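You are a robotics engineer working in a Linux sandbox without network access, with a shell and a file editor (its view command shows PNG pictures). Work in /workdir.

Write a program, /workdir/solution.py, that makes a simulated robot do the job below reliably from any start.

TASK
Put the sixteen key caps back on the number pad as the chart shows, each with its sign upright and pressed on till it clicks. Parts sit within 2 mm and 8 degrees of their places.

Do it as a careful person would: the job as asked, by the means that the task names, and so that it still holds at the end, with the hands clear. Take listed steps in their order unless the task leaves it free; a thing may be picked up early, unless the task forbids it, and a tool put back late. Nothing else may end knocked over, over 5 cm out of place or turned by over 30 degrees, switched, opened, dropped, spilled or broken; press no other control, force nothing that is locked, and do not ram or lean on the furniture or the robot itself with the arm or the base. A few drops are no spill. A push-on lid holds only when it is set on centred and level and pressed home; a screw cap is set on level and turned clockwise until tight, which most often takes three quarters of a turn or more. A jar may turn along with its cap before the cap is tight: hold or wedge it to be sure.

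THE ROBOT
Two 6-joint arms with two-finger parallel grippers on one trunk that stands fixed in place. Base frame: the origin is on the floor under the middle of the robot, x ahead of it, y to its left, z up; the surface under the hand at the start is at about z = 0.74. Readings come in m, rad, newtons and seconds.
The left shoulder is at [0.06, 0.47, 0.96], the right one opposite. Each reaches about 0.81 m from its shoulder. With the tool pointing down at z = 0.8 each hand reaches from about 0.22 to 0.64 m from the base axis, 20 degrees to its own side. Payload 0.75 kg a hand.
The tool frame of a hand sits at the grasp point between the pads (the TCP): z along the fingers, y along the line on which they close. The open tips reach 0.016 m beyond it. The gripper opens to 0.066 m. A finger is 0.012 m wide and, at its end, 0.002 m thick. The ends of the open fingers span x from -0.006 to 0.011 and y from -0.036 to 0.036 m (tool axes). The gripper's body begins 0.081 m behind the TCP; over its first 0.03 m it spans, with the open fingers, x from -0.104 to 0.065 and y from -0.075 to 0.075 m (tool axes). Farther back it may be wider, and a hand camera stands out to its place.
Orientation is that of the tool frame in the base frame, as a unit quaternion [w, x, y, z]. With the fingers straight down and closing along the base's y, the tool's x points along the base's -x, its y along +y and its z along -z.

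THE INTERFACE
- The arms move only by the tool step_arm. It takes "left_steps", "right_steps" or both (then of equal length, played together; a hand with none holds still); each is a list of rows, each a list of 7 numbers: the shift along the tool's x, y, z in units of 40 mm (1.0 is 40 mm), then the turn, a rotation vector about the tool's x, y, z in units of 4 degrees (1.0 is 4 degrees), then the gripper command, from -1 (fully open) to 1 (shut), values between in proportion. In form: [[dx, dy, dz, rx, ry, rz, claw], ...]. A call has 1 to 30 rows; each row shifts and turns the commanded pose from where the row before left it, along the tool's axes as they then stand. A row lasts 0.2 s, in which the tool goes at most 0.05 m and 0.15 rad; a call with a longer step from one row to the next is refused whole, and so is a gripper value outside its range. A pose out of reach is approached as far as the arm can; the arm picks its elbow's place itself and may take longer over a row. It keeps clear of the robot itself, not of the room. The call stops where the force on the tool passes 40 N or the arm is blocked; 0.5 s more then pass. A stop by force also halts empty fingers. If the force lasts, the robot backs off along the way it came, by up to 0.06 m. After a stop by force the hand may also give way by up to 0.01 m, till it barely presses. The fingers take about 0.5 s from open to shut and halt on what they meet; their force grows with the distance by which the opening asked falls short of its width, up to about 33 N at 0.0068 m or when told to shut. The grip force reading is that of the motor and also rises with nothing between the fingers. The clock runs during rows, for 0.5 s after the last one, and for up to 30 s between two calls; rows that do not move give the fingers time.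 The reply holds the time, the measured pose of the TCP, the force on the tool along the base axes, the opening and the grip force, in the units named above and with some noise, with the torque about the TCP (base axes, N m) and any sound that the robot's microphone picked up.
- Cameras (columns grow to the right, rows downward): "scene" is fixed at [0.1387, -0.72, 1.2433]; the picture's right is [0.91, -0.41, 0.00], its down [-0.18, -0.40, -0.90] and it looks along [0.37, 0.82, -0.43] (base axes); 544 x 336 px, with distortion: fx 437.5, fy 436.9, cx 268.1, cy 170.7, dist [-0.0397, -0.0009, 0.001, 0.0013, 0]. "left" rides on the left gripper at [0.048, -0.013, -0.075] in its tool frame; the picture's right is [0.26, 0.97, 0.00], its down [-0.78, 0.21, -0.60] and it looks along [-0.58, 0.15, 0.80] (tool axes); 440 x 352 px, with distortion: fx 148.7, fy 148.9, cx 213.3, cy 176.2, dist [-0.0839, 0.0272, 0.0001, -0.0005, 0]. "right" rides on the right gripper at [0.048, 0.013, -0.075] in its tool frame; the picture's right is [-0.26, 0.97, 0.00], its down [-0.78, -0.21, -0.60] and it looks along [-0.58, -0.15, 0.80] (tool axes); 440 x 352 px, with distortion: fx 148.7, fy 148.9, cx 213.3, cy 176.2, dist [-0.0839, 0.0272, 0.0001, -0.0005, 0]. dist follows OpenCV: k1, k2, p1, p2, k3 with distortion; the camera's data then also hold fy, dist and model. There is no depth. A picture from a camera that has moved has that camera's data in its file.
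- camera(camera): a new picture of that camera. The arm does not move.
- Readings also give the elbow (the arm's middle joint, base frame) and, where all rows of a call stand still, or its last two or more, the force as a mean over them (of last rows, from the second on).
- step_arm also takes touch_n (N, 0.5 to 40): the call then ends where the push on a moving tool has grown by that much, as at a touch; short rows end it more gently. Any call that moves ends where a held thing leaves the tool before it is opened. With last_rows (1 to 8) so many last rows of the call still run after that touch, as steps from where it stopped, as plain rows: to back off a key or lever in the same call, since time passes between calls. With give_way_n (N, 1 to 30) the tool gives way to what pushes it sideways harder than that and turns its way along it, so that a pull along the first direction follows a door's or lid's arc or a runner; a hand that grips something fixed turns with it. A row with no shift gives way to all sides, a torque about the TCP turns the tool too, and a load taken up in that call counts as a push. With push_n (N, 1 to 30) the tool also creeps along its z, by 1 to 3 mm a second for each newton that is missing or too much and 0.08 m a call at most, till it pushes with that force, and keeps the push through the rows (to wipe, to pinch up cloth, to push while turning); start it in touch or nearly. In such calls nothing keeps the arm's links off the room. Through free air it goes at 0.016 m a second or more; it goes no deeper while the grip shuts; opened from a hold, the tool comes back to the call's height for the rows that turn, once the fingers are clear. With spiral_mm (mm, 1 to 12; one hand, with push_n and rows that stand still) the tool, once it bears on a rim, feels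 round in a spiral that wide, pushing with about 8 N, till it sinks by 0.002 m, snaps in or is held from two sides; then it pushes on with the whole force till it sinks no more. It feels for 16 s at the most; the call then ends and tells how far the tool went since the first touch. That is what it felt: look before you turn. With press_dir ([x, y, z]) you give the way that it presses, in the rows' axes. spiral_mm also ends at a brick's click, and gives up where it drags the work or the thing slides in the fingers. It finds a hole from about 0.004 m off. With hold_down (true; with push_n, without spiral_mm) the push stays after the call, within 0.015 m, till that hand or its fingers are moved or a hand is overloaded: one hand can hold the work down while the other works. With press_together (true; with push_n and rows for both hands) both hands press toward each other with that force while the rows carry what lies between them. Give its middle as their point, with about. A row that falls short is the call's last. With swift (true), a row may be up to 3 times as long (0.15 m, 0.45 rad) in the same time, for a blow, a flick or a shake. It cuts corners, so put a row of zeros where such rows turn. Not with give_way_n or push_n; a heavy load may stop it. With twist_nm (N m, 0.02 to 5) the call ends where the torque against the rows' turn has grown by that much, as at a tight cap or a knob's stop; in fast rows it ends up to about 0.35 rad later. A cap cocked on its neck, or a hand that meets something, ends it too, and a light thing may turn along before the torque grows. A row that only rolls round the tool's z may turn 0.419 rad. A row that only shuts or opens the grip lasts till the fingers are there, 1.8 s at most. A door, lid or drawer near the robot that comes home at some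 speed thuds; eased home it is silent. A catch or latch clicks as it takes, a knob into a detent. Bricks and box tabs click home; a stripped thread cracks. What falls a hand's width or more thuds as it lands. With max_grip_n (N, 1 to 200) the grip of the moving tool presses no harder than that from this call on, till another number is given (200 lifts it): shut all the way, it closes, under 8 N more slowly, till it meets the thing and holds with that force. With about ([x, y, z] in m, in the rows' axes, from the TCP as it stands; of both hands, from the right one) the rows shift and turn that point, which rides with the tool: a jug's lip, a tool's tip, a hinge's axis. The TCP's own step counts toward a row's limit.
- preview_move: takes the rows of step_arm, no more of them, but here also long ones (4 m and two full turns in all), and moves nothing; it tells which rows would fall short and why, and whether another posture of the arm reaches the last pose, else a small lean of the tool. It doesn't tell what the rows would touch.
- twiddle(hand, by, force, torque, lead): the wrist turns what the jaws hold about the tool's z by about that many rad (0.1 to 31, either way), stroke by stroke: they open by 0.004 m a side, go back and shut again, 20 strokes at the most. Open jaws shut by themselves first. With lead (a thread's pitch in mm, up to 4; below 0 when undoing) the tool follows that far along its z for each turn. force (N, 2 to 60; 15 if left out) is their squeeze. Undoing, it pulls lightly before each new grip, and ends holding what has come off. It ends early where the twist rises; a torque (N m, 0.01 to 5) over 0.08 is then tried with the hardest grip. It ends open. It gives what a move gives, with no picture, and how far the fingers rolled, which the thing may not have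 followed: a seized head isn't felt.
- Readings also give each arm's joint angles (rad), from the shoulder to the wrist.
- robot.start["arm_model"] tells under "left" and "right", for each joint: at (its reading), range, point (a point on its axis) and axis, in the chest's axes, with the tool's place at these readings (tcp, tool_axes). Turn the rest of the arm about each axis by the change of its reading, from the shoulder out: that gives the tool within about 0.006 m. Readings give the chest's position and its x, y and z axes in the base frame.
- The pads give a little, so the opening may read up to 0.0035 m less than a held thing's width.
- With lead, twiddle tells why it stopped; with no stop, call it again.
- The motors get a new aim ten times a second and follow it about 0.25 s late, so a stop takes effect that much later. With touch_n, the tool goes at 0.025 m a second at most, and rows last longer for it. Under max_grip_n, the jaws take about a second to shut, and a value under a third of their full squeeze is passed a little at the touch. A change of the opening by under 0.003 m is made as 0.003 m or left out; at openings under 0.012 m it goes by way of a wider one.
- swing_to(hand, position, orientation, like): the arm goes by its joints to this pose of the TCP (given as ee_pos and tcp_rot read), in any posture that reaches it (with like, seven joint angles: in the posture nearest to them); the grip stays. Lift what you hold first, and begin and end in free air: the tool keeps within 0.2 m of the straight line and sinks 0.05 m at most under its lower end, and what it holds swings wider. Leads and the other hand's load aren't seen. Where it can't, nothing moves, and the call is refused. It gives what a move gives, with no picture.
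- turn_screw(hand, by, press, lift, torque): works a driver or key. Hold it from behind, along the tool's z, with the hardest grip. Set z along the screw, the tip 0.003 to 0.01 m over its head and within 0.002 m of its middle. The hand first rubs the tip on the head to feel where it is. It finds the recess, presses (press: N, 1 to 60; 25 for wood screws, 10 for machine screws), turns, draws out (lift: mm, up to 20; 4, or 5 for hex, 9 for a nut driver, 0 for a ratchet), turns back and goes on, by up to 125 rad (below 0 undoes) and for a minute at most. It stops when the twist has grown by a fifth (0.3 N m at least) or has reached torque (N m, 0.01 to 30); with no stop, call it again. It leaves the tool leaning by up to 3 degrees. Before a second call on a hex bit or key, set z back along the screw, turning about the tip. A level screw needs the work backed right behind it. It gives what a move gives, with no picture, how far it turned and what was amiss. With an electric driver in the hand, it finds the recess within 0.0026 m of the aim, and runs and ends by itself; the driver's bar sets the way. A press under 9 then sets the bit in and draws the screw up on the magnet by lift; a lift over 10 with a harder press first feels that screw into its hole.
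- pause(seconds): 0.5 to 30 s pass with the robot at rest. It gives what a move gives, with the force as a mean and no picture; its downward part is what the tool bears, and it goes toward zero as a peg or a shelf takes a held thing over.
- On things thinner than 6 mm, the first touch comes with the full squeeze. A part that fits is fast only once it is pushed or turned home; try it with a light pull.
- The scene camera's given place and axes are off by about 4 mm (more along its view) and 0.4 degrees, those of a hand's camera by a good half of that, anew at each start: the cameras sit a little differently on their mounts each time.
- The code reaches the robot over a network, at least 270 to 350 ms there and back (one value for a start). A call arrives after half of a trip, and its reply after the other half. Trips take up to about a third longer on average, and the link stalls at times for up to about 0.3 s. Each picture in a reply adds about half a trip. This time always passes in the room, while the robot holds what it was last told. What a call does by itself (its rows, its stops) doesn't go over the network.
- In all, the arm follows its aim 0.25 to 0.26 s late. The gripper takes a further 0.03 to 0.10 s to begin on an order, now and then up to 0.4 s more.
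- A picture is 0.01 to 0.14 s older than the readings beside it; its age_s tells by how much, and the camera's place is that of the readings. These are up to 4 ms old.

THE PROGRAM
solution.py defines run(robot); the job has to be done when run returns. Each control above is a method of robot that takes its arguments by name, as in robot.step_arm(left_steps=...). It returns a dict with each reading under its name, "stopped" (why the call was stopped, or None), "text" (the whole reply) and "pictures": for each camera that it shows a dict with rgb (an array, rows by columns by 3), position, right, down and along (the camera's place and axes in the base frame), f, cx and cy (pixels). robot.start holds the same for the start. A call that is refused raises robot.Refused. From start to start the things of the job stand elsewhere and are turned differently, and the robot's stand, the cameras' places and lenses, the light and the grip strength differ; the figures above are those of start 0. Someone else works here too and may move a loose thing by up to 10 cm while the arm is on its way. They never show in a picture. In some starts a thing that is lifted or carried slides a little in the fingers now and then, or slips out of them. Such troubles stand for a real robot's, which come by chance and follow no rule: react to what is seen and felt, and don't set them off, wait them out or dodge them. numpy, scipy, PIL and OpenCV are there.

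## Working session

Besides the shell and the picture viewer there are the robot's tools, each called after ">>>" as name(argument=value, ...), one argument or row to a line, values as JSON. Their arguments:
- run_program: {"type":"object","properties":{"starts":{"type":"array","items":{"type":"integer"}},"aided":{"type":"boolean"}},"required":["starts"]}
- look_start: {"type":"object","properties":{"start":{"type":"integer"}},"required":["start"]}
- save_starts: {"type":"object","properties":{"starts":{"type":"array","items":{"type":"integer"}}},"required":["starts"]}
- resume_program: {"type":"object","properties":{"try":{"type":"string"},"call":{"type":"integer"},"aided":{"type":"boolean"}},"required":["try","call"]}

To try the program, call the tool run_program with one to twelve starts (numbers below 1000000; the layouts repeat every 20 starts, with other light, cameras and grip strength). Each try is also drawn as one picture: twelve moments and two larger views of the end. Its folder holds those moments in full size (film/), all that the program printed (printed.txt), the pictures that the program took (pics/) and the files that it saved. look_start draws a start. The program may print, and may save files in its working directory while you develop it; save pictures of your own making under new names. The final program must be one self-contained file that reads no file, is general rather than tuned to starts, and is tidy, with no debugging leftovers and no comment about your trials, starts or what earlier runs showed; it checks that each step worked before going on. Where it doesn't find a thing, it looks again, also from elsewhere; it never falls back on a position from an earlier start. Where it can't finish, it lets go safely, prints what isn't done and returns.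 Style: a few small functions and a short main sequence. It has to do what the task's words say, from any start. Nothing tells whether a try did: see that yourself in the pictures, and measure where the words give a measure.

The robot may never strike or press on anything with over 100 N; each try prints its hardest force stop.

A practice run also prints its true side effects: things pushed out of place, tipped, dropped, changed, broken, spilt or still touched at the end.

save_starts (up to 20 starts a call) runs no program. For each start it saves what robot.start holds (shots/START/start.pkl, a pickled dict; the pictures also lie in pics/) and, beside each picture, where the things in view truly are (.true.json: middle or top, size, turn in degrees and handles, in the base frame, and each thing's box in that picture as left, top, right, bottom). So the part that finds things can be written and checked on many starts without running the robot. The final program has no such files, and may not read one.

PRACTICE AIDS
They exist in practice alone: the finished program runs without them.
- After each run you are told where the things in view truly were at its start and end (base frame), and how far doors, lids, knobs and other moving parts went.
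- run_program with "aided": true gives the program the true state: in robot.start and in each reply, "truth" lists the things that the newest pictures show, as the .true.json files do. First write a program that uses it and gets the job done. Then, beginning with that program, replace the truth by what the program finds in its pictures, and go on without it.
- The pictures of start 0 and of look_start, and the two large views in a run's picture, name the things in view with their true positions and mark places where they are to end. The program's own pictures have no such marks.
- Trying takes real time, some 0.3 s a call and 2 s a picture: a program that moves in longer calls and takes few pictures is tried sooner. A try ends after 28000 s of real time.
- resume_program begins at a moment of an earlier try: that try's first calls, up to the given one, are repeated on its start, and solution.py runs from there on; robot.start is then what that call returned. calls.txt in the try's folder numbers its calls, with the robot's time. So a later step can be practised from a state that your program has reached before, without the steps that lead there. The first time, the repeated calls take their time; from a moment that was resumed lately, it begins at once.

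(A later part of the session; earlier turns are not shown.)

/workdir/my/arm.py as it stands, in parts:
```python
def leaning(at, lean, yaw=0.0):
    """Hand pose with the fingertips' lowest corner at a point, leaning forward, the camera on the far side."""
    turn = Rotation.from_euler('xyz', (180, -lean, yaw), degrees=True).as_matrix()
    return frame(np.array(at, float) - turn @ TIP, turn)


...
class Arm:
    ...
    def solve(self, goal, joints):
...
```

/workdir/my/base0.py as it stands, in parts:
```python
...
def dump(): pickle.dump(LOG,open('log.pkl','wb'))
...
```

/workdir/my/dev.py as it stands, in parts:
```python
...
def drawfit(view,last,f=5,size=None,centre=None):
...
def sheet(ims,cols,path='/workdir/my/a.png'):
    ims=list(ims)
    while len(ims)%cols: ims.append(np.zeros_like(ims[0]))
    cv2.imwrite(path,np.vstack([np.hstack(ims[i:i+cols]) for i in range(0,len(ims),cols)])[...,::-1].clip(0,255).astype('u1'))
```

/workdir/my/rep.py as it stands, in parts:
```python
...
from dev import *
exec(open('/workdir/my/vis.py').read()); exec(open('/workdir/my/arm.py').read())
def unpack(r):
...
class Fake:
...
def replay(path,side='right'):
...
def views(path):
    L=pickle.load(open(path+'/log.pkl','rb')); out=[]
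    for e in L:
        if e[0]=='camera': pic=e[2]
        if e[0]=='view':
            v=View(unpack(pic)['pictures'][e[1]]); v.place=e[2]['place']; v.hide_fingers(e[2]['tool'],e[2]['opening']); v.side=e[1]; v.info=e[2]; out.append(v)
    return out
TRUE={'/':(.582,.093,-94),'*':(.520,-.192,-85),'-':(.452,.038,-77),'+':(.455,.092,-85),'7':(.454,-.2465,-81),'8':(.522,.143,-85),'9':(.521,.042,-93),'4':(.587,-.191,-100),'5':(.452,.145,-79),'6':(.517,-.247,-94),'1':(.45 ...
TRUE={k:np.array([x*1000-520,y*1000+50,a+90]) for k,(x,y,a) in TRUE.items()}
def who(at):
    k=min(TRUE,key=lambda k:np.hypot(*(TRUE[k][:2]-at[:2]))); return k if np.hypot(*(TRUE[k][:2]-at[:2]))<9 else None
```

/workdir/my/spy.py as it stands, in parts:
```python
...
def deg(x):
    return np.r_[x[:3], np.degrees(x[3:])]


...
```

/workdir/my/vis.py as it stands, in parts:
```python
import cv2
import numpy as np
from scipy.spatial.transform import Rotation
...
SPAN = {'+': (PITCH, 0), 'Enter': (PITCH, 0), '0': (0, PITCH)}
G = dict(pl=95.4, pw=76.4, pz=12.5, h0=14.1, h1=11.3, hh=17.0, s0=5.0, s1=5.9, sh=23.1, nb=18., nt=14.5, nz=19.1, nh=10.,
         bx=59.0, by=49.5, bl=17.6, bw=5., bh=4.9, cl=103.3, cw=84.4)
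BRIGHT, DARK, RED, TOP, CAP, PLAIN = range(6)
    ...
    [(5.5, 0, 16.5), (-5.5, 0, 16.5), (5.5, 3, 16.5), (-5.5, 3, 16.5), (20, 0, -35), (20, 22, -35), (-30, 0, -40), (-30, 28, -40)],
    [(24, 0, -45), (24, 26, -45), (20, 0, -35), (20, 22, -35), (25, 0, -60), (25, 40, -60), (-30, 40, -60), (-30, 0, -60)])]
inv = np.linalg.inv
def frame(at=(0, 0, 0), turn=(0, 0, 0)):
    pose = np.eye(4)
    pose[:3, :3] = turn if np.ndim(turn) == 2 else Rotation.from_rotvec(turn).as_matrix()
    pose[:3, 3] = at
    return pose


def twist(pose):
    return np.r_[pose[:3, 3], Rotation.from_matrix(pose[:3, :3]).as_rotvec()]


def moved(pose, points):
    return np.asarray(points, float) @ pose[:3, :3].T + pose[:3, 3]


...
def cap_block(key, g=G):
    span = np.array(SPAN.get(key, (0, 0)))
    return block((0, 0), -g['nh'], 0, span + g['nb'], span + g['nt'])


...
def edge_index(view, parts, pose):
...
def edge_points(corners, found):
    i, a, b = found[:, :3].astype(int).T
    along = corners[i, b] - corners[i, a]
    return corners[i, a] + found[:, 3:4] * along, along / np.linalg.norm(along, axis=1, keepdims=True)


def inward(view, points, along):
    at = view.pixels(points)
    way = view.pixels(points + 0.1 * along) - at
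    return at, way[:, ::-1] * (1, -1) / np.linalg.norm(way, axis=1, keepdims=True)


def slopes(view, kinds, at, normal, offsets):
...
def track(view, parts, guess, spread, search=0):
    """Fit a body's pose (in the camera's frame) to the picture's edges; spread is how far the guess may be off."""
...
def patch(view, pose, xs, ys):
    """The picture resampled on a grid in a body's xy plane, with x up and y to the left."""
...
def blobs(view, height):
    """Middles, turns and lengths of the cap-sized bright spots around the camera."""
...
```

View /workdir/my/a.png

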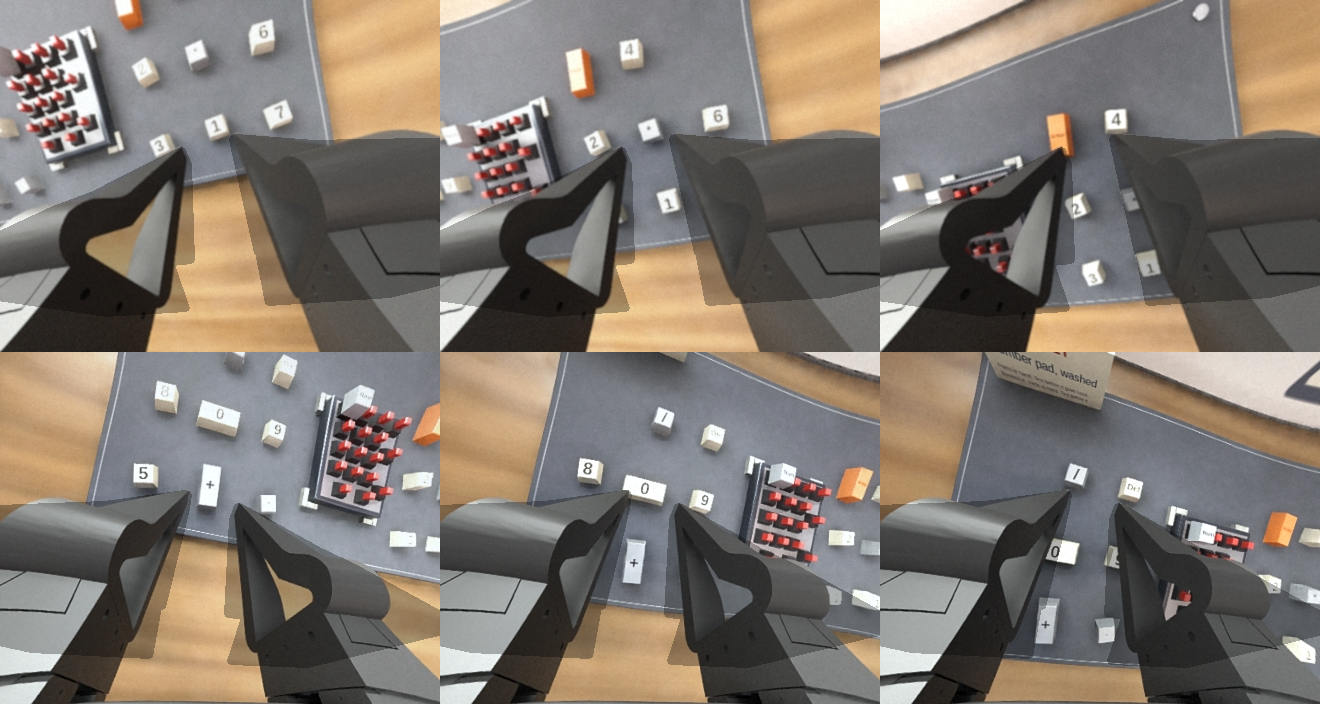

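```bash
cd /workdir; python3 - <<'E'
s=open('my/vis.py').read()
s=s.replace("""    [(24, 0, -45), (24, 26, -45), (20, 0, -35), (20, 22, -35), (25, 0, -60), (25, 40, -60), (-30, 40, -60), (-30, 0, -60)])]""",
"""    [(24, 0, -45), (24, 26, -45), (20, 0, -35), (20, 22, -35), (25, 0, -60), (25, 40, -60), (-30, 40, -60), (-30, 0, -60)],
    [(-30, 0, -40), (-30, 28, -40), (-30, 60, -75), (-60, 60, -75), (-60, -33, -75), (-40, -33, -75), (20, 40, -75)])]""")
open('my/vis.py','w').write(s)
E
cat > my/t5.py <<'E'
exec(open('/workdir/my/rep.py').read())
out=[]
for s in (0,2,5,7,8,10,11):
    V=views(f'runs/011_start{s}')
    for i,v in enumerate(V):
        for at,turn,sizes in blobs(v,7):
            if abs(at[0])<66 and abs(at[1])<52: continue
            k=who(at)
            shape='1' if sizes.max()<31 else '+' if sizes[0]>sizes[1] else '0'
            t=time.time()
            M,q=track(v,[(cap_block(shape),CAP)],inv(v.place)@frame((*at,10),(0,0,turn)),(4,4,.3,.01,.01,.15),4)
            c=v.place@M; w=deg(twist(c))
            g=np.arange(-9,9.1,.5)
            im,seen=patch(v,M,g,g)
            out.append(dict(s=s,i=i,k=k,w=w,q=q,n=len(track.last[0]),im=im,shape=shape,z=M[2,3],off=np.hypot(*(v.place-c)[:2,3]),h=v.place[2,3],dt=time.time()-t,bloom=track.last[5],side=v.side))
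pickle.dump(out,open('my/caps.pkl','wb'))
print('false',[(o['s'],o['i'],o['w'][:2].round().tolist(),round(o['q'],2)) for o in out if o['k'] is None])
T=[o for o in out if o['k']]
print('wrong shape',[(o['s'],o['i'],o['k'],round(o['q'],2)) for o in T if o['shape']!={'+':'+','Enter':'+','0':'0'}.get(o['k'],'1')])
E=np.array([np.r_[o['w'][[0,1,5]]-TRUE[o['k']],o['q'],o['off'],o['h'],o['dt'],o['bloom']] for o in T])
for lo,hi in ((0,40),(40,80),(80,120),(120,200)):
    m=(E[:,4]>=lo)&(E[:,4]<hi)&(E[:,5]<170); print(lo,m.sum(),E[m].mean(0),E[m,:4].std(0),np.percentile(E[m,3],[1,10]),abs(E[m,:3]).max(0))
ims=[]
for k in TRUE:
    row=[o for o in T if o['k']==k and o['h']<170 and o['off']<90]
    row=[row[j] for j in np.linspace(0,len(row)-1,20).astype(int)]
    ims+=[cv2.resize(o['im'],None,fx=2,fy=2) for o in row]
sheet(ims,20)
E
python3 my/t5.py
```

```text
false [(0, 0, [-3.0, 135.0], 0.89), (0, 1, [-3.0, 134.0], 0.87), (0, 4, [150.0, 43.0], 0.3), (0, 16, [151.0, 16.0], 0.36), (2, 1, [-3.0, 135.0], 0.83), (5, 1, [-3.0, 134.0], 0.85), (5, 7, [-69.0, -239.0], 0.26), (5, 11, [65.0, 6.0], 0.25), (5, 14, [140.0, 208.0], 0.44), (5, 17, [65.0, 12.0], 0.33), (7, 0, [-3.0, 134.0], 0.82), (7, 1, [-4.0, 134.0], 0.84), (7, 17, [65.0, 14.0], 0.37), (8, 1, [-3.0, 135.0], 0.87), (8, 4, [151.0, -125.0], 0.31), (8, 5, [147.0, -146.0], 0.29), (8, 16, [59.0, -74.0], 0.28), (8, 17, [-0.0, -83.0], 0.45), (8, 17, [-70.0, -73.0], 0.35), (10, 1, [-3.0, 135.0], 0.89), (10, 13, [168.0, -39.0], 0.18), (11, 0, [-3.0, 135.0], 0.8), (11, 1, [-4.0, 135.0], 0.89), (11, 16, [60.0, -74.0], 0.29), (11, 17, [67.0, 15.0], 0.38), (11, 17, [-4.0, -73.0], 0.33), (11, 17, [-69.0, -80.0], 0.32)]
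wrong shape [(7, 1, '+', 0.65)]
0 84 [ -0.1   -0.11  -0.19   0.82  22.18 123.68   0.02  -0.06] [0.58 0.72 0.67 0.1 ] [0.56 0.68] [1.73 3.64 2.29]
40 130 [ -0.09  -0.11  -0.21   0.89  60.71 127.32   0.02  -0.07] [0.66 0.66 0.46 0.1 ] [0.67 0.75] [1.65 1.76 1.43]
80 170 [ -0.51  -0.2   -0.08   0.92  98.33 130.36   0.02  -0.1 ] [0.59 0.7  0.53 0.1 ] [0.59 0.75] [2.17 2.03 1.92]
120 82 [ -0.63  -0.1   -0.15   0.95 155.08 148.85   0.02  -0.15] [1.09 1.05 0.66 0.07] [0.69 0.89] [8.78 4.29 2.65]Traceback (most recent call last):
  File "/workdir/my/t5.py", line 26, in <module>
    row=[row[j] for j in np.linspace(0,len(row)-1,20).astype(int)]
         ~~~^^^
IndexError: list index out of range
```

View /workdir/my/a.png

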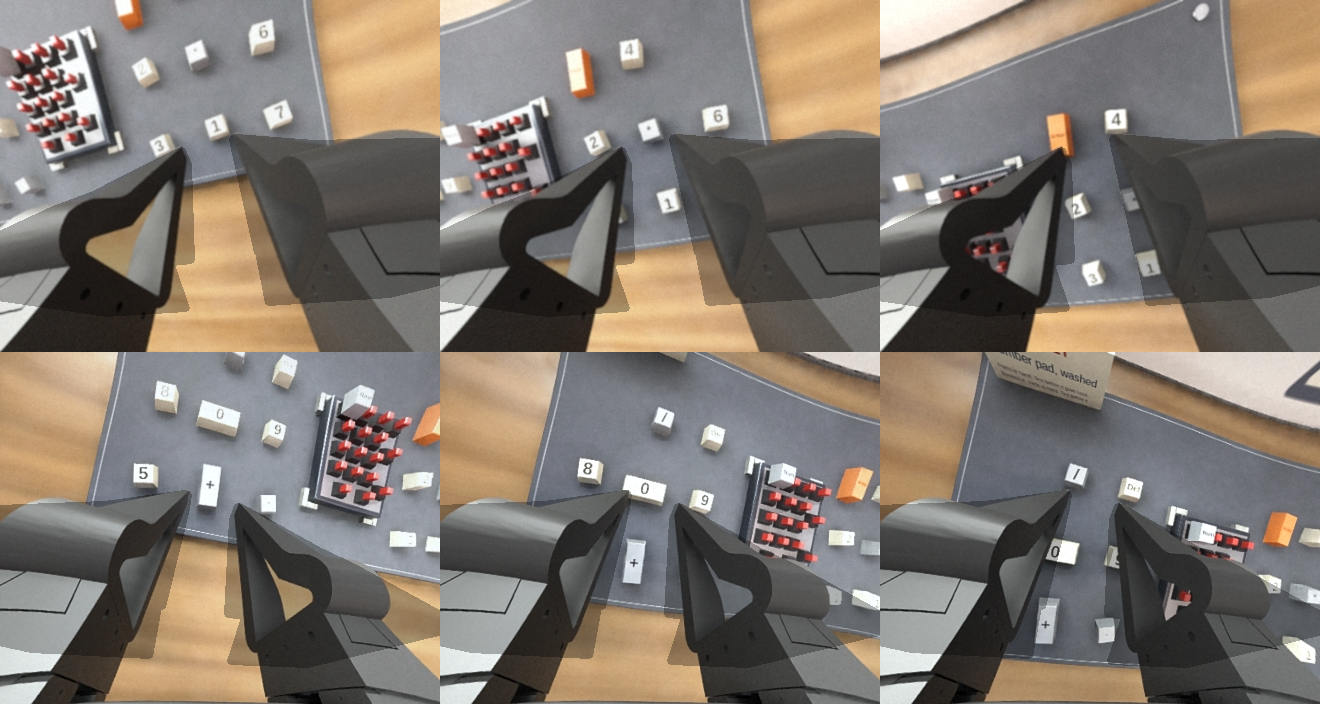

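```bash
cd /workdir; python3 - <<'E'
exec(open('/workdir/my/rep.py').read())
T=[o for o in pickle.load(open('my/caps.pkl','rb')) if o['k']]
ims=[]
for k in TRUE:
    row=[o for o in T if o['k']==k and o['h']<170 and o['off']<110]
    print(k,len(row),end='; ')
    if not row: continue
    row=[row[j] for j in np.linspace(0,len(row)-1,20).astype(int)]
    ims+=[cv2.resize(o['im'],None,fx=2,fy=2) for o in row]
sheet(ims,20)
v=views('runs/011_start11')[3]; cv2.imwrite('my/b.png',(v.rgb*(1-.5*(v.hidden[...,None]>0)))[...,::-1])
E
```

```text
/ 28; * 33; - 19; + 21; 7 20; 8 26; 9 24; 4 27; 5 21; 6 28; 1 28; 2 36; 3 7; 0 14; Del 14; Enter 6; [ WARN:0@1.146] global loadsave.cpp:1063 imwrite_ Unsupported depth image for selected encoder is fallbacked to CV_8U.
```

View /workdir/my/a.png

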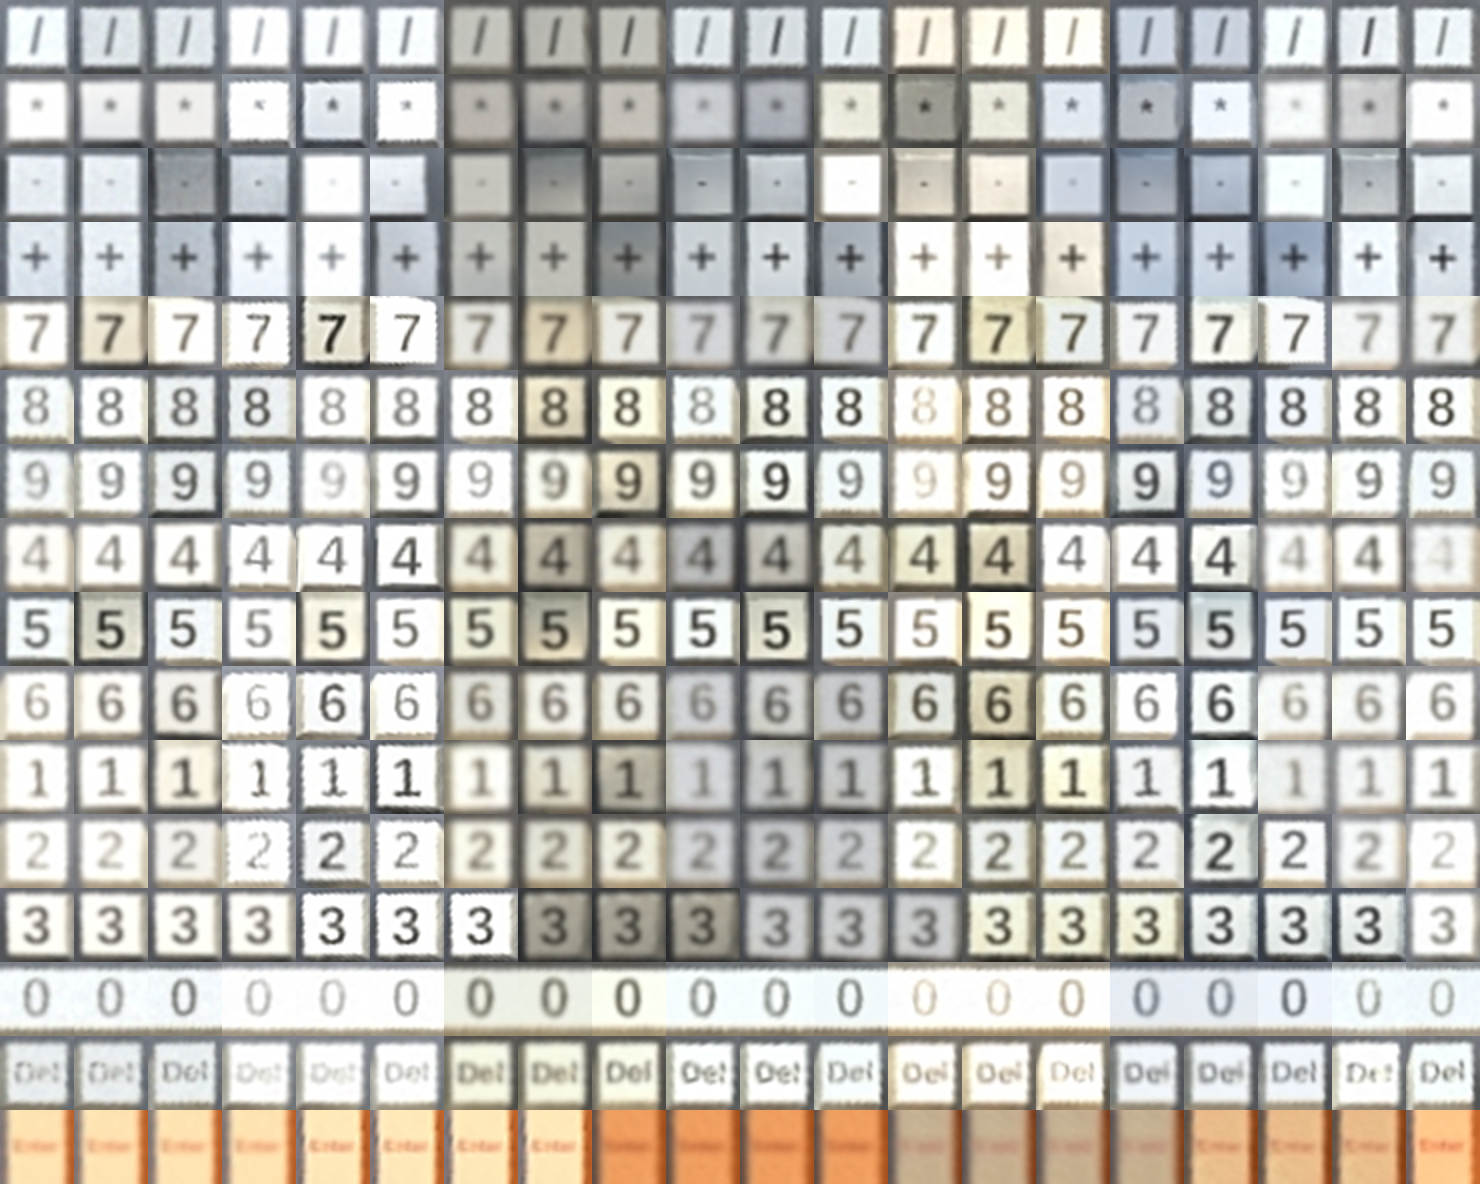

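View /workdir/my/b.png

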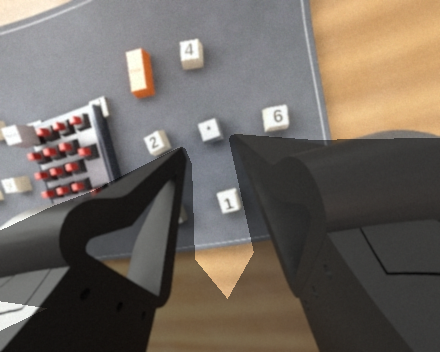

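```bash
cd /workdir; cat > my/t6.py <<'E'
exec(open('/workdir/my/rep.py').read())
from scipy.optimize import least_squares
T=[o for o in pickle.load(open('my/caps.pkl','rb')) if o['k'] and o['h']<170 and o['off']<110]
def ink(im): 
    g=im[...,1]; return 1-g/np.percentile(g[6:-6,6:-6],80)
init={'/':'-11,-42 11,44','*':'0,4 0,20|-15,9 0,4 15,9|-10,-10 0,4 10,-10','-':'-10,0 10,0','+':'-28,0 28,0|0,-28 0,28',
'1':'-19,27 3,41 3,-39|-21,-39 25,-39','2':'-22,25 -12,40 8,41 21,27 15,8 -12,-16 -23,-39 26,-39','3':'-22,26 -10,40 10,40 21,25 12,7 -5,2|10,2 23,-12 21,-32 2,-41 -15,-36 -23,-24',
'4':'28,-19 -25,-19 14,42 14,-42','5':'21,39 -17,39 -20,2 3,11 20,0 22,-24 6,-40 -13,-38 -23,-26','6':'20,32 5,42 -13,34 -22,5 -19,-28 0,-41 18,-32 22,-10 10,8 -8,9 -20,-5',
'7':'-25,39 23,39 3,0 -6,-42','8':'0,3 -18,14 -19,33 0,42 19,33 18,14 0,3 -21,-9 -21,-31 0,-41 21,-31 21,-9 0,3','9':'-20,-32 -5,-42 13,-34 22,-5 19,28 0,41 -18,32 -22,10 -10,-8 8,-9 20,5',
'0':'0,42 -16,32 -23,0 -16,-32 0,-42 16,-32 23,0 16,32 0,42','Del':'-50,25 -50,-25 -25,-22 -15,0 -25,22 -50,25|0,-5 27,-5 14,13 0,-5 10,-25 25,-20|48,28 48,-27','Enter':'-55,0 55,0'}
g=np.arange(-6.5,6.6,.5); X,Y=np.meshgrid(g,g[::-1])
def render(strokes,sig):
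    im=0
    for s in strokes:
        for a,b in zip(s,s[1:]):
            t=np.linspace(0,1,25)[1::2]; p=a+(b-a)*t[:,None]
            im=im+np.linalg.norm(b-a)/12*np.exp(-((X[...,None]-p[:,0])**2+(Y[...,None]-p[:,1])**2)/2/sig**2).sum(-1)
    return im
ims=[];ims2=[];res={}
for k,txt in init.items():
    P=[ink(o['im']) for o in T if o['k']==k]
    m=np.mean([p/p[7:-7,7:-7].std() for p in P],0)
    for it in range(2):
        A=[]
        for p in P:
            big=cv2.resize(p,None,fx=4,fy=4,interpolation=cv2.INTER_CUBIC); mb=cv2.resize(m,None,fx=4,fy=4,interpolation=cv2.INTER_CUBIC)[28:-28,28:-28]
            r=cv2.matchTemplate(big[20:-20,20:-20].astype('f4'),mb.astype('f4'),cv2.TM_CCOEFF_NORMED); dy,dx=np.array(np.unravel_index(r.argmax(),r.shape))-8
            A.append((p,dx/4,dy/4,r.max()))
        mx,my=np.median([a[1:3] for a in A],0)
        m=np.mean([cv2.warpAffine(p/p[7:-7,7:-7].std(),np.float32([[1,0,mx-dx],[0,1,my-dy]]),(37,37),flags=cv2.INTER_CUBIC,borderMode=cv2.BORDER_REPLICATE) for p,dx,dy,_ in A],0)
    m=m[5:-5,5:-5]
    S=[np.array([p.split(',') for p in s.split()],float)/10 for s in txt.split('|')]
    x0=np.concatenate(S).ravel(); cut=np.cumsum([len(s) for s in S])[:-1]
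    W=(np.maximum(abs(X),abs(Y))<5.8)
    def f(x):
        r=render(np.split(x[:-1].reshape(-1,2),cut),x[-1]); A=np.c_[r[W],np.ones(W.sum()),X[W],Y[W]]
        return np.r_[A@np.linalg.lstsq(A,m[W],rcond=None)[0]-m[W],(x[:-1]-x0)*1.0]
    x=least_squares(f,np.r_[x0,.7]).x; S=np.split(x[:-1].reshape(-1,2),cut)
    res[k]='|'.join(' '.join('%d,%d'%tuple(np.round(p*10)) for p in s) for s in S)
    r=render(S,x[-1]); print(repr(k)+':',repr(res[k])+',  #',round(x[-1],2),round(np.corrcoef(r[W],m[W])[0,1],3))
    ims.append(m/m[W].max()); ims2.append(r/r.max())
sheet([cv2.resize(255-255*np.dstack([i]*3).clip(0,1),None,fx=6,fy=6,interpolation=cv2.INTER_CUBIC) for i in ims[:8]+ims2[:8]+ims[8:]+ims2[8:]],8)
pickle.dump(res,open('my/signs.pkl','wb'))
E
python3 my/t6.py
```

```text
'/': '-10,-46 9,49',  # 0.6 0.997
'*': '5,9 -2,32|-16,18 0,20 15,17|-10,1 -5,14 11,2',  # 0.58 0.997
'-': '-7,5 6,5',  # 0.52 0.976
'+': '-35,5 31,4|-2,-30 -2,39',  # 0.65 0.986
'1': '-23,29 3,39 3,-36|-25,-42 28,-41',  # 0.72 0.988
'2': '-27,26 -15,41 9,42 23,28 16,8 -12,-16 -28,-37 28,-39',  # 0.68 0.997
'3': '-29,23 -12,38 10,38 23,24 12,3 -9,-4|9,-8 22,-15 23,-35 3,-44 -19,-40 -29,-24',  # 0.63 0.994
'4': '32,-21 -36,-18 13,47 15,-46',  # 0.71 0.98
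'5': '25,42 -22,41 -25,2 3,9 21,1 24,-27 8,-41 -15,-40 -30,-26',  # 0.58 0.99
'6': '24,32 5,44 -17,36 -26,7 -20,-30 -1,-41 20,-33 25,-7 12,8 -7,6 -19,-1',  # 0.63 0.991
'7': '-31,40 27,39 0,-8 -11,-48',  # 0.65 0.991
'8': '-12,9 -26,17 -23,36 0,44 21,33 19,14 5,4 -22,-4 -29,-30 -4,-43 21,-34 23,-12 9,-2',  # 0.55 0.98
'9': '-26,-27 -6,-40 14,-33 25,-6 20,34 1,45 -22,37 -25,8 -11,-4 7,-3 20,5',  # 0.6 0.989
'0': '-4,47 -22,34 -26,-2 -20,-31 -1,-39 16,-31 23,1 19,33 4,46',  # 0.58 0.991
'Del': '-48,22 -49,-18 -21,-18 -10,3 -22,21 -49,21|24,-6 30,2 13,11 0,-5 12,-18 26,-19|48,29 47,-22',  # 0.57 0.979
'Enter': '-69,3 53,-1',  # 1.13 0.978
```

View /workdir/my/a.png

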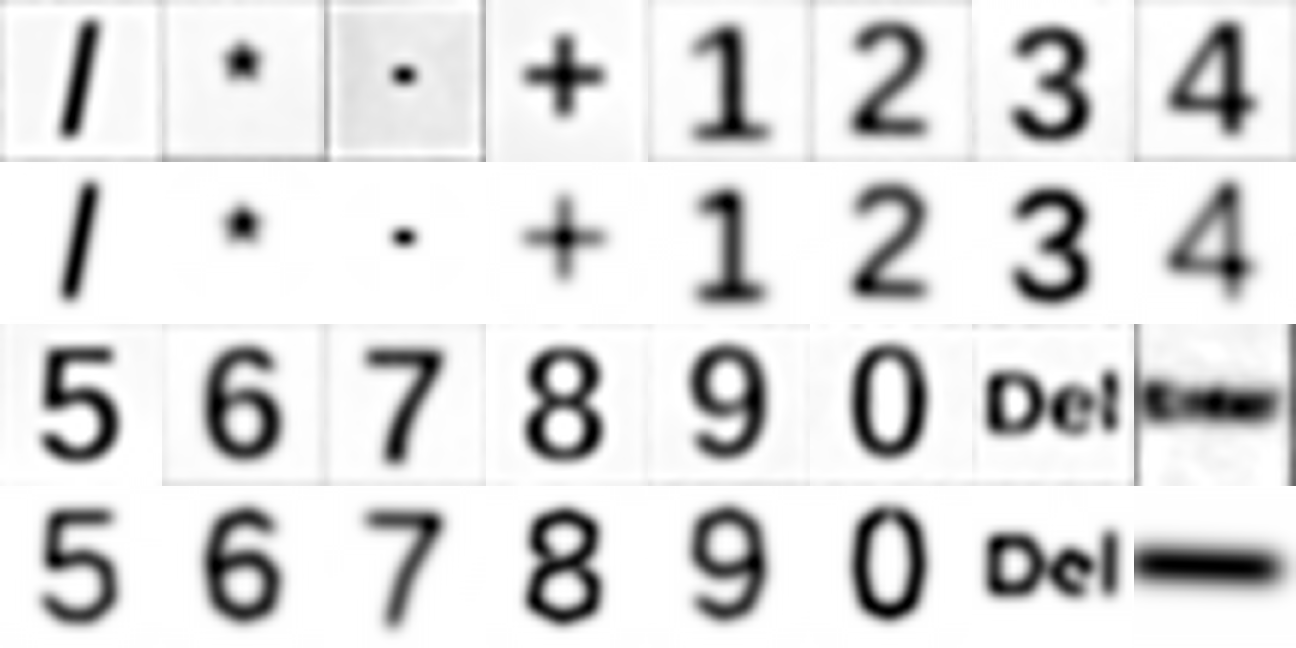

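```bash
cd /workdir; python3 - <<'E'
import pickle
res=pickle.load(open('my/signs.pkl','rb'))
res['Enter']='-58,0 55,0'
res['*']='0,17 0,32|-15,20 0,17 15,20|-10,2 0,17 10,2'
s=open('my/vis.py').read()
s=s.replace("G = dict(","STROKES = {\n"+''.join(f'    {k!r}: {v!r},\n' for k,v in res.items())+"}\nG = dict(")
s+='''

def standard(images):
    """Square images as unit vectors, less their mean and their slope."""
    side = images.shape[-1]
    plane = np.linalg.qr(np.c_[np.ones(side * side), np.mgrid[:side, :side].reshape(2, -1).T])[0]
    flat = images.reshape(*images.shape[:-2], -1)
    flat = flat - flat @ plane @ plane.T
    return flat / (np.linalg.norm(flat, axis=-1, keepdims=True) + 1e-9)


@functools.cache
def sign_images(key):
    """A key's sign in its four quarter turns, each sharp and blurred."""
    span = np.arange(-17, 18) / 3
    grid = span - 1j * span[:, None]
    strokes = [np.array([complex(*map(int, point.split(','))) / 10 for point in line.split()]) for line in STROKES[key].split('|')]
    dots = np.concatenate([np.linspace(a, b, round(abs(b - a) * 8), endpoint=False) for line in strokes for a, b in zip(line, line[1:])])
    drawn = [np.exp(-0.5 * (abs(grid[..., None] - dots) / blur) ** 2).sum(-1) for blur in (0.55, 0.8, 1.05)]
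    return standard(np.array([[np.rot90(image, quarter) for image in drawn] for quarter in range(4)]))


def sign_match(view, pose, key):
    """How well a cap's top shows the key's sign in each quarter turn, up to 1."""
    span = np.arange(-19, 20) / 3
    ink = -patch(view, pose, span, span)[0][..., 1]
    shifted = standard(np.lib.stride_tricks.sliding_window_view(ink, (35, 35))).reshape(25, -1)
    return (sign_images(key) @ shifted.T).max((1, 2))
'''
s=s.replace("import cv2\n","import functools\n\nimport cv2\n",1)
open('my/vis.py','w').write(s)
E
cat > my/t7.py <<'E'
exec(open('/workdir/my/rep.py').read())
out=[]
for s in (0,2,5,7,8,10,11):
    V=views(f'runs/011_start{s}')
    for i,v in enumerate(V):
        for at,turn,sizes in blobs(v,7):
            if abs(at[0])<66 and abs(at[1])<52: continue
            k=who(at)
            shape='1' if sizes.max()<31 else '+' if sizes[0]>sizes[1] else '0'
            M,q=track(v,[(cap_block(shape),CAP)],inv(v.place)@frame((*at,10),(0,0,turn)),(4,4,.3,.01,.01,.15),4)
            t=time.time()
            sc={key:sign_match(v,M,key) for key in STROKES if (key in SPAN)==(shape!='1')}
            out.append(dict(s=s,i=i,k=k,q=q,sc=sc,off=np.hypot(*(v.place-v.place@M)[:2,3]),h=v.place[2,3],dt=time.time()-t))
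pickle.dump(out,open('my/caps2.pkl','wb'))
print(np.mean([o['dt'] for o in out]))
for k in TRUE:
    R=[o for o in out if o['k']==k and o['h']<170 and k in o['sc']]
    own=np.array([o['sc'][k][0] for o in R]); oth=[max(((v.max(),kk) for kk,v in o['sc'].items() if kk!=k and {k,kk}!={'6','9'})) for o in R]
    m=own-[a for a,_ in oth]; rot=own-[o['sc'][k][1:].max() for o in R]
    w=np.argsort(m)[:3]
    print(k,len(R),'own',np.percentile(own,[0,10,50]),'margin',np.percentile(m,[0,10,50]),'rot',np.percentile(rot,[0,50]),[(oth[j][1],R[j]['s'],R[j]['i'],round(R[j]['off']),round(R[j]['q'],2),round(own[j],2)) for j in w if m[j]<.06])
print('false',[(round(o['q'],2),round(max(v.max() for v in o['sc'].values()),2)) for o in out if o['k'] is None and o['q']<.7])
E
python3 my/t7.py | sed 's/np.float64//g'
```

```text
0.026318446689883604
/ 28 own [0.97 0.98 0.98] margin [0.18 0.21 0.25] rot [-0.01  0.  ] []
* 40 own [0.92 0.96 0.98] margin [-0.01  0.    0.04] rot [0.14 0.28] [('-', 2, 1, 122, 0.8, (0.92)), ('-', 2, 5, 60, 1.0, (0.97)), ('-', 0, 5, 60, 0.98, (0.98))]
- 19 own [-0.07  0.78  0.86] margin [-0.21  0.05  0.21] rot [-0.03  0.02] [('1', 2, 17, 22, 0.45, (-0.07)), ('*', 10, 11, 74, 0.67, (0.88)), ('*', 2, 11, 73, 0.65, (0.86))]
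+ 21 own [0.95 0.96 0.97] margin [0.27 0.32 0.33] rot [-0.01 -0.  ] []
7 22 own [0.91 0.96 0.97] margin [0.12 0.12 0.18] rot [0.19 0.24] []
8 35 own [0.88 0.93 0.96] margin [0.06 0.09 0.11] rot [0.03 0.05] []
9 41 own [0.85 0.92 0.96] margin [0.03 0.07 0.09] rot [0.06 0.18] [('8', 11, 1, 153, 0.96, (0.94)), ('8', 7, 1, 149, 0.91, (0.95)), ('8', 5, 1, 154, 1.0, (0.98))]
4 27 own [0.91 0.93 0.96] margin [0.09 0.2  0.24] rot [0.26 0.36] []
5 28 own [0.9  0.94 0.97] margin [0.09 0.09 0.11] rot [0.06 0.11] []
6 28 own [0.9  0.95 0.98] margin [0.06 0.07 0.1 ] rot [0.12 0.17] [('8', 7, 3, 49, 0.89, (0.98))]
1 28 own [0.93 0.94 0.97] margin [0.09 0.13 0.16] rot [0.03 0.09] []
2 50 own [0.89 0.95 0.97] margin [0.1  0.12 0.17] rot [0.07 0.13] []
3 14 own [0.91 0.94 0.97] margin [0.1  0.11 0.12] rot [0.25 0.29] []
0 21 own [0.9  0.94 0.97] margin [0.57 0.6  0.65] rot [-0.    0.01] []
Del 49 own [0.02 0.53 0.86] margin [-0.53 -0.19  0.13] rot [-0.06  0.14] [('-', 2, 1, 192, 0.93, (0.33)), ('-', 2, 15, 138, 0.96, (0.5)), ('-', 8, 12, 112, 0.96, (0.54))]
Enter 21 own [0.83 0.91 0.95] margin [0.23 0.25 0.27] rot [0.   0.01] []
false [(0.3, (0.61)), (0.36, (0.72)), (0.26, (0.21)), (0.25, (0.9)), (0.44, (0.36)), (0.33, (0.83)), (0.37, (0.84)), (0.31, (-0.04)), (0.29, (-0.02)), (0.28, (0.23)), (0.45, (0.82)), (0.35, (0.45)), (0.18, (0.78)), (0.29, (0.38)), (0.38, (0.76)), (0.33, (0.58)), (0.32, (0.37))]
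```

```bash
cd /workdir; cat > my/t8.py <<'E'
exec(open('/workdir/my/rep.py').read())
T=[o for o in pickle.load(open('my/caps.pkl','rb')) if o['k'] and o['off']<60 and o['h']<140]
T.sort(key=lambda o:o['q']); ims=[]; VV={}
for o in T[:18]:
    v=VV.setdefault(o['s'],None) or views(f"runs/011_start{o['s']}"); VV[o['s']]=v; v=v[o['i']]
    at,turn,sizes=min(blobs(v,7),key=lambda b:np.hypot(*(b[0]-o['w'][:2])))
    M,q=track(v,[(cap_block(o['shape']),CAP)],inv(v.place)@frame((*at,10),(0,0,turn)),(4,4,.3,.01,.01,.15),4)
    im=drawfit(v,track.last,f=4,size=60); cv2.putText(im,f"{o['s']},{o['i']} {q:.2f} "+str((o['w'][[0,1,5]]-TRUE[o['k']]).round(1)),(2,12),0,.4,(255,255,0)); ims.append(im)
sheet(ims,6)
E
python3 my/t8.py
```

```text
(no output)
```

View /workdir/my/a.png

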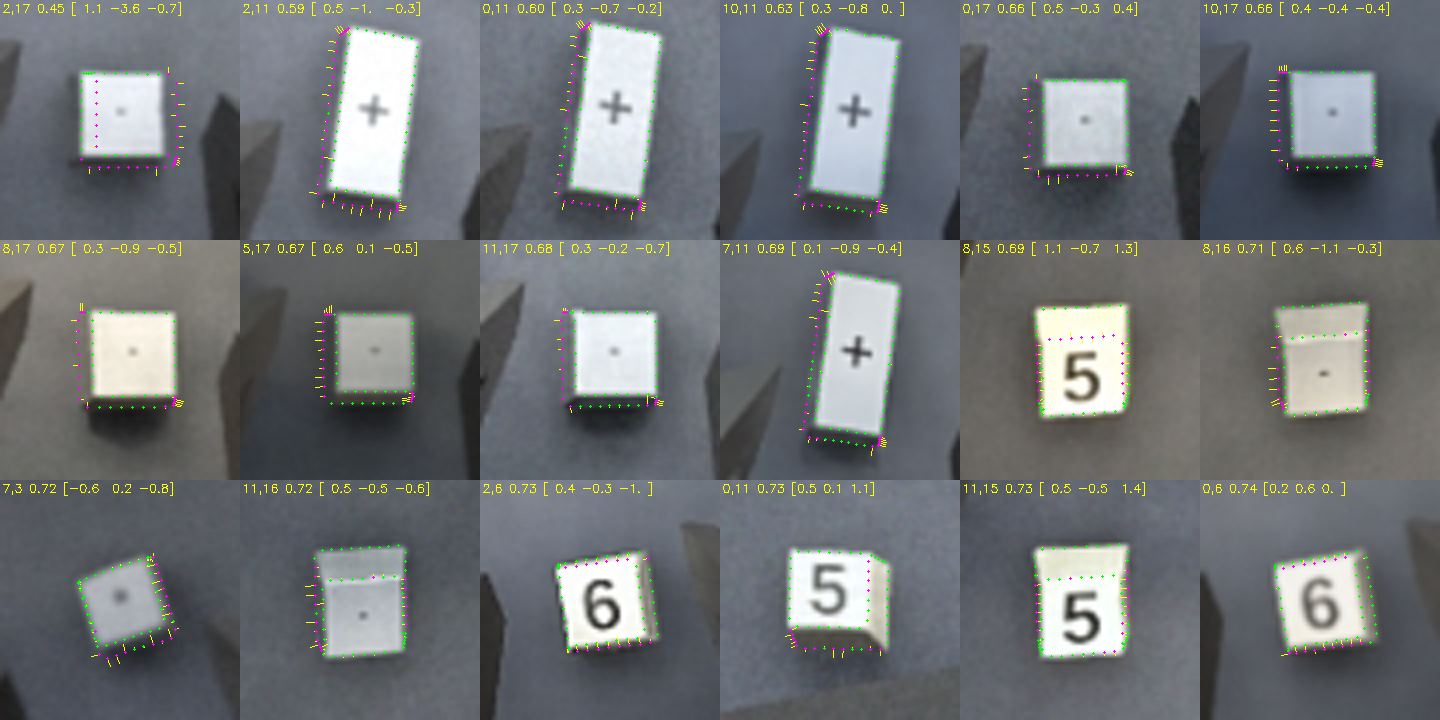

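```bash
cd /workdir; python3 - <<'E'
exec(open('/workdir/my/rep.py').read())
v=views('runs/011_start2')[17]
at,turn,sizes=min(blobs(v,7),key=lambda b:np.hypot(*(b[0]-TRUE['-'][:2])))
print(at,TRUE['-'])
g=inv(v.place)@frame((*at,10),(0,0,turn)); parts=[(cap_block('1'),CAP)]
found=edge_index(v,parts,g); corners=np.array([c for c,_ in parts]); pts,al=edge_points(moved(g,corners),found)
print(found[:,1:3].astype(int).tolist())
grid=np.mgrid[-4:5,-4:5].reshape(2,-1).T
print(np.tanh(slopes(v,found[:,4],*inward(v,pts,al),grid)/50).sum(0).reshape(9,9).T.round(0))
E
```

```text
[-66.88  86.61] [-68.  88.  13.]
[[4, 5], [4, 5], [4, 5], [4, 5], [4, 5], [4, 5], [4, 5], [5, 6], [5, 6], [5, 6], [5, 6], [5, 6], [5, 6], [5, 6], [6, 7], [6, 7], [6, 7], [6, 7], [6, 7], [6, 7], [6, 7], [7, 4], [7, 4], [7, 4], [7, 4], [7, 4], [7, 4], [7, 4], [0, 1], [0, 1], [0, 1], [0, 1], [0, 1], [0, 1], [0, 1], [0, 1], [0, 1], [4, 0], [4, 0], [4, 0], [4, 0], [4, 0], [1, 2], [1, 2], [1, 2], [1, 2], [1, 2], [1, 2], [1, 2], [1, 2], [1, 2], [2, 6], [2, 6], [2, 6], [2, 6], [2, 6]]
[[-0.  1.  7. 15. 14.  6.  7.  8.  5.]
 [ 4.  6. 12. 20. 20. 12. 13. 14. 11.]
 [ 5.  6. 13. 21. 21. 13. 14. 14. 11.]
 [ 6.  7. 13. 20. 19. 11. 13. 14. 10.]
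 [ 9. 10. 16. 22. 22. 15. 19. 20. 17.]
 [10. 11. 17. 22. 22. 17. 21. 23. 20.]
 [ 3.  4.  9. 15. 15.  9. 13. 14. 12.]
 [-4. -4.  2.  7.  6. -0.  3.  4.  2.]
 [-3. -2.  3.  8.  8.  2.  4.  5.  4.]]
```

```bash
cd /workdir; cat > my/t9.py <<'E'
exec(open('/workdir/my/rep.py').read())
np.set_printoptions(precision=1,suppress=True,linewidth=200)
D=[]
for s in (0,2,5,7,8,10,11):
    for side in ('right','left'):
        o=replay(f'runs/011_start{s}/log.pkl',side)
        for a,b in zip(o[1:],o[2:]):
            D.append((s,side=='left',(b[2]-a[2])*1000,(b[2]-b[1])*1000,b[4][2],b[2]))
S=np.array([d[0] for d in D]); Lf=np.array([d[1] for d in D]); dq=np.array([d[2] for d in D]); lag=np.array([d[3] for d in D]); lev=np.array([d[4] for d in D]); Q=np.array([d[5] for d in D])
for j in range(6):
    for sg in (1,-1):
        for l in (0,1):
            m=(dq[:,j]*sg>25)&(Lf==l)
            A=np.c_[np.ones(m.sum()),(lev[m,j]-lev[m,j].mean())/100]; c=np.linalg.lstsq(A,lag[m,j],rcond=None)[0]
            print('j',j,sg,'LR'[1-l],m.sum(),'mean,slope/100mm',c,'lever',lev[m,j].mean().round(),'sd %.1f'%(lag[m,j]-A@c).std(),np.array([lag[m&(S==s),j].mean() for s in (0,2,5,7,8,10,11)]))
E
python3 my/t9.py 2>/dev/null
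```

```text
j 0 1 R 14 mean,slope/100mm [-4.5  0. ] lever 0.0 sd 2.0 [-6.9 -1.4 -3.4 -4.1 -5.8 -4.2 -5.8]
j 0 1 L 21 mean,slope/100mm [-5.1  0. ] lever 0.0 sd 2.1 [-6.7 -7.5 -5.3 -3.9 -3.  -5.6 -3.9]
j 0 -1 R 40 mean,slope/100mm [5.2 0. ] lever 0.0 sd 2.3 [6.6 4.  4.8 5.  6.1 3.9 5.9]
j 0 -1 L 35 mean,slope/100mm [4.6 0. ] lever 0.0 sd 2.0 [4.8 4.4 3.7 3.1 6.8 5.9 3.4]
j 1 1 R 28 mean,slope/100mm [7.8 0.4] lever -544.0 sd 2.4 [8.  7.  7.4 9.  7.7 8.5 6.6]
j 1 1 L 35 mean,slope/100mm [ 9.1 -0.3] lever -605.0 sd 2.8 [10.   8.6  9.1  9.5  8.8  8.9  8.8]
j 1 -1 R 27 mean,slope/100mm [27.4 -7.7] lever -439.0 sd 2.0 [26.2 28.4 29.1 27.3 26.  25.8 28.4]
j 1 -1 L 28 mean,slope/100mm [36.  -8.7] lever -541.0 sd 2.3 [38.2 36.1 33.8 36.5 35.7 36.6 35. ]
j 2 1 R 28 mean,slope/100mm [-0.4 -0.3] lever -283.0 sd 3.3 [ 0.1  1.1 -1.7 -2.6  1.5 -0.3 -1. ]
j 2 1 L 28 mean,slope/100mm [-1.2  0.8] lever -302.0 sd 3.2 [-0.4 -1.8  3.6 -3.4 -3.3 -3.1 -0. ]
j 2 -1 R 21 mean,slope/100mm [ 18.5 -19.1] lever -299.0 sd 4.3 [16.6 20.2 19.  14.8 19.9 17.6 21.8]
j 2 -1 L 30 mean,slope/100mm [19.  -9.9] lever -338.0 sd 5.6 [17.1 20.2 17.2 21.9 19.  17.8 20.2]
j 3 1 R 29 mean,slope/100mm [-1.2  2.1] lever -50.0 sd 5.7 [ 0.3 -4.8  0.4  0.  -2.6 -0.8 -0.9]
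j 3 1 L 24 mean,slope/100mm [ 0.1 -9.8] lever -77.0 sd 4.2 [ 5.3  3.3 -0.3 -2.5 -3.8  2.1 -2.1]
j 3 -1 R 21 mean,slope/100mm [ 7.2 96.4] lever -42.0 sd 8.9 [12.1  3.8  2.5 14.3  4.3  9.9  3.7]
j 3 -1 L 28 mean,slope/100mm [  5.9 -26.2] lever -76.0 sd 5.6 [3.4 6.2 1.9 6.5 9.7 8.7 5.2]
j 4 1 R 29 mean,slope/100mm [-1.4  8.6] lever -27.0 sd 3.9 [-1.2 -0.  -1.2  0.5 -1.  -3.3 -3.6]
j 4 1 L 14 mean,slope/100mm [-2.9  2.8] lever -30.0 sd 3.9 [-2.  -2.4 -3.2 -3.7  0.1 -7.  -2.5]
j 4 -1 R 21 mean,slope/100mm [ 4.2 -2.9] lever -32.0 sd 4.0 [ 7.5 -0.8  4.7  5.   4.7  3.7  4.8]
j 4 -1 L 25 mean,slope/100mm [ 3.5 -8. ] lever 0.0 sd 4.3 [ 0.9  2.2 -0.5  4.3  8.7  5.9  2.4]
j 5 1 R 21 mean,slope/100mm [   -7.6 -9857. ] lever -0.0 sd 10.6 [-13.5  -6.9   0.6 -17.5  -3.1  -8.1  -4.2]
j 5 1 L 28 mean,slope/100mm [   -5.2 -6937.8] lever 0.0 sd 6.6 [  0.7  -5.6  -0.7  -4.9 -10.9  -7.8  -7.4]
j 5 -1 R 35 mean,slope/100mm [   5.9 7648.3] lever -0.0 sd 6.3 [5.5 9.5 3.4 4.2 3.9 7.1 7.5]
j 5 -1 L 30 mean,slope/100mm [    4.1 -6723.1] lever 0.0 sd 5.2 [-1.4 -1.5  3.1  8.   9.9  3.5  5.4]
```

```bash
cd /workdir; python3 - <<'E'
exec(open('/workdir/my/rep.py').read())
L=pickle.load(open('runs/011_start0/log.pkl','rb'))
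for side in ('right','left'):
    a=Arm(Fake(L[0][2]),side); print(a.points,a.limits.T,a.rest)
    print('wrist in tool',moved(inv(a.rest_pose),a.points[4]), np.linalg.norm(a.points[2]-a.points[1]),np.linalg.norm(a.points[4]-a.points[2]))
a=Arm(Fake(L[0][2]),'right'); a.pad=frame((520,-50,748))
for at,yaw in (((67,-211,5),16),((67,-211,5),30),((-66,-197,5),30),((-85,25,5),40),((-85,25,5),90),((-85,-60,5),-90),((38,28,26),0),((38,9,26),0),((-68,88,5),13),((120,-200,5),0),((120,-100,5),0)):
    g=a.pad@leaning(at,30,yaw); q=a.solve(g,np.array((0.8, 0.6, 1.2, -.4, .8, -2.1)))
    print(at,yaw,q,np.linalg.norm(moved(g@inv(a.rest_pose),a.points[4])-a.points[1]).round())
a=Arm(Fake(L[0][2]),'left'); a.pad=frame((520,-50,748))
for at,yaw in (((64,93,5),0),((-68,195,5),11),((-85,25,5),0),((-85,25,5),-40),((60,230,5),-15)):
    g=a.pad@leaning(at,36,yaw); q=a.solve(g,np.array((0.8, 0.6, 1.2, -.4, .8, -2.1)))
    print(at,yaw,q,np.linalg.norm(moved(g@inv(a.rest_pose),a.points[4])-a.points[1]).round())
E
```

```text
[[  59.8 -469.9  912.1]
 [  59.8 -469.9  960.1]
 [ 112.8 -407.1 1254.7]
 [ 241.8 -254.4 1262.8]
 [ 306.3 -178.1 1266.9]
 [ 304.8 -179.7 1162.2]] [[-3.05 -1.82  0.03 -3.05 -1.83 -3.05]
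 [ 3.05  1.22  3.11  3.05  2.2   3.05]] [0.87 0.08 1.45 0.   1.63 0.86]
wrist in tool [  -0.11   -0.04 -199.74] 305.84636666143336 300.05347856673814
[[  59.8  470.1  912.1]
 [  59.8  470.1  960.1]
 [ 166.5  325.9 1207.8]
 [ 285.4  165.2 1200.8]
 [ 344.8   84.8 1197.3]
 [ 343.4   86.8 1092.6]] [[-3.05 -1.82  0.03 -3.05 -1.83 -3.05]
 [ 3.05  1.22  3.11  3.05  2.2   3.05]] [ 0.93  0.43  1.17 -0.    1.56  0.93]
wrist in tool [  -0.12    0.02 -199.65] 305.83299364195494 300.0505790695962
(67, -211, 5) 16 [ 0.4   0.72  1.61 -0.21  0.3  -2.84] 461.0
(67, -211, 5) 30 [ 0.34  0.72  1.6   0.3   0.31 -3.58] 462.0
(-66, -197, 5) 30 [ 0.51  0.48  2.12 -2.73 -0.01 -0.43] 346.0
(-85, 25, 5) 40 [ 0.91  0.76  1.52 -0.3   0.36 -2.67] 477.0
(-85, 25, 5) 90 [ 0.73  0.84  1.36  0.64  0.68 -4.43] 505.0
(-85, -60, 5) -90 [ 0.89  1.26  0.49 -0.33  1.8  -0.69] 599.0
(38, 28, 26) 0 [ 0.85  1.18  0.58 -0.45  1.06 -2.13] 595.0
(38, 9, 26) 0 [ 0.83  1.09  0.78 -0.47  0.96 -2.1 ] 581.0
(-68, 88, 5) 13 [ 1.03  1.04  0.95 -0.51  0.84 -2.05] 563.0
(120, -200, 5) 0 [ 0.44  0.89  1.26 -0.42  0.55 -2.4 ] 522.0
(120, -100, 5) 0 [ 0.59  1.07  0.87 -0.41  0.79 -2.32] 572.0
(64, 93, 5) 0 [ 0.82  1.17  0.72 -0.59  0.88 -2.02] 585.0
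(-68, 195, 5) 11 [ 0.92  0.7   1.7  -0.99  0.68 -1.26] 442.0
(-85, 25, 5) 0 [ 1.1   1.02  1.02 -0.72  0.92 -1.64] 555.0
(-85, 25, 5) -40 [ 0.98  0.85  1.39 -0.52  0.33 -2.41] 500.0
(60, 230, 5) -15 [ 0.57  0.78  1.53 -0.7   0.29 -2.21] 476.0
```

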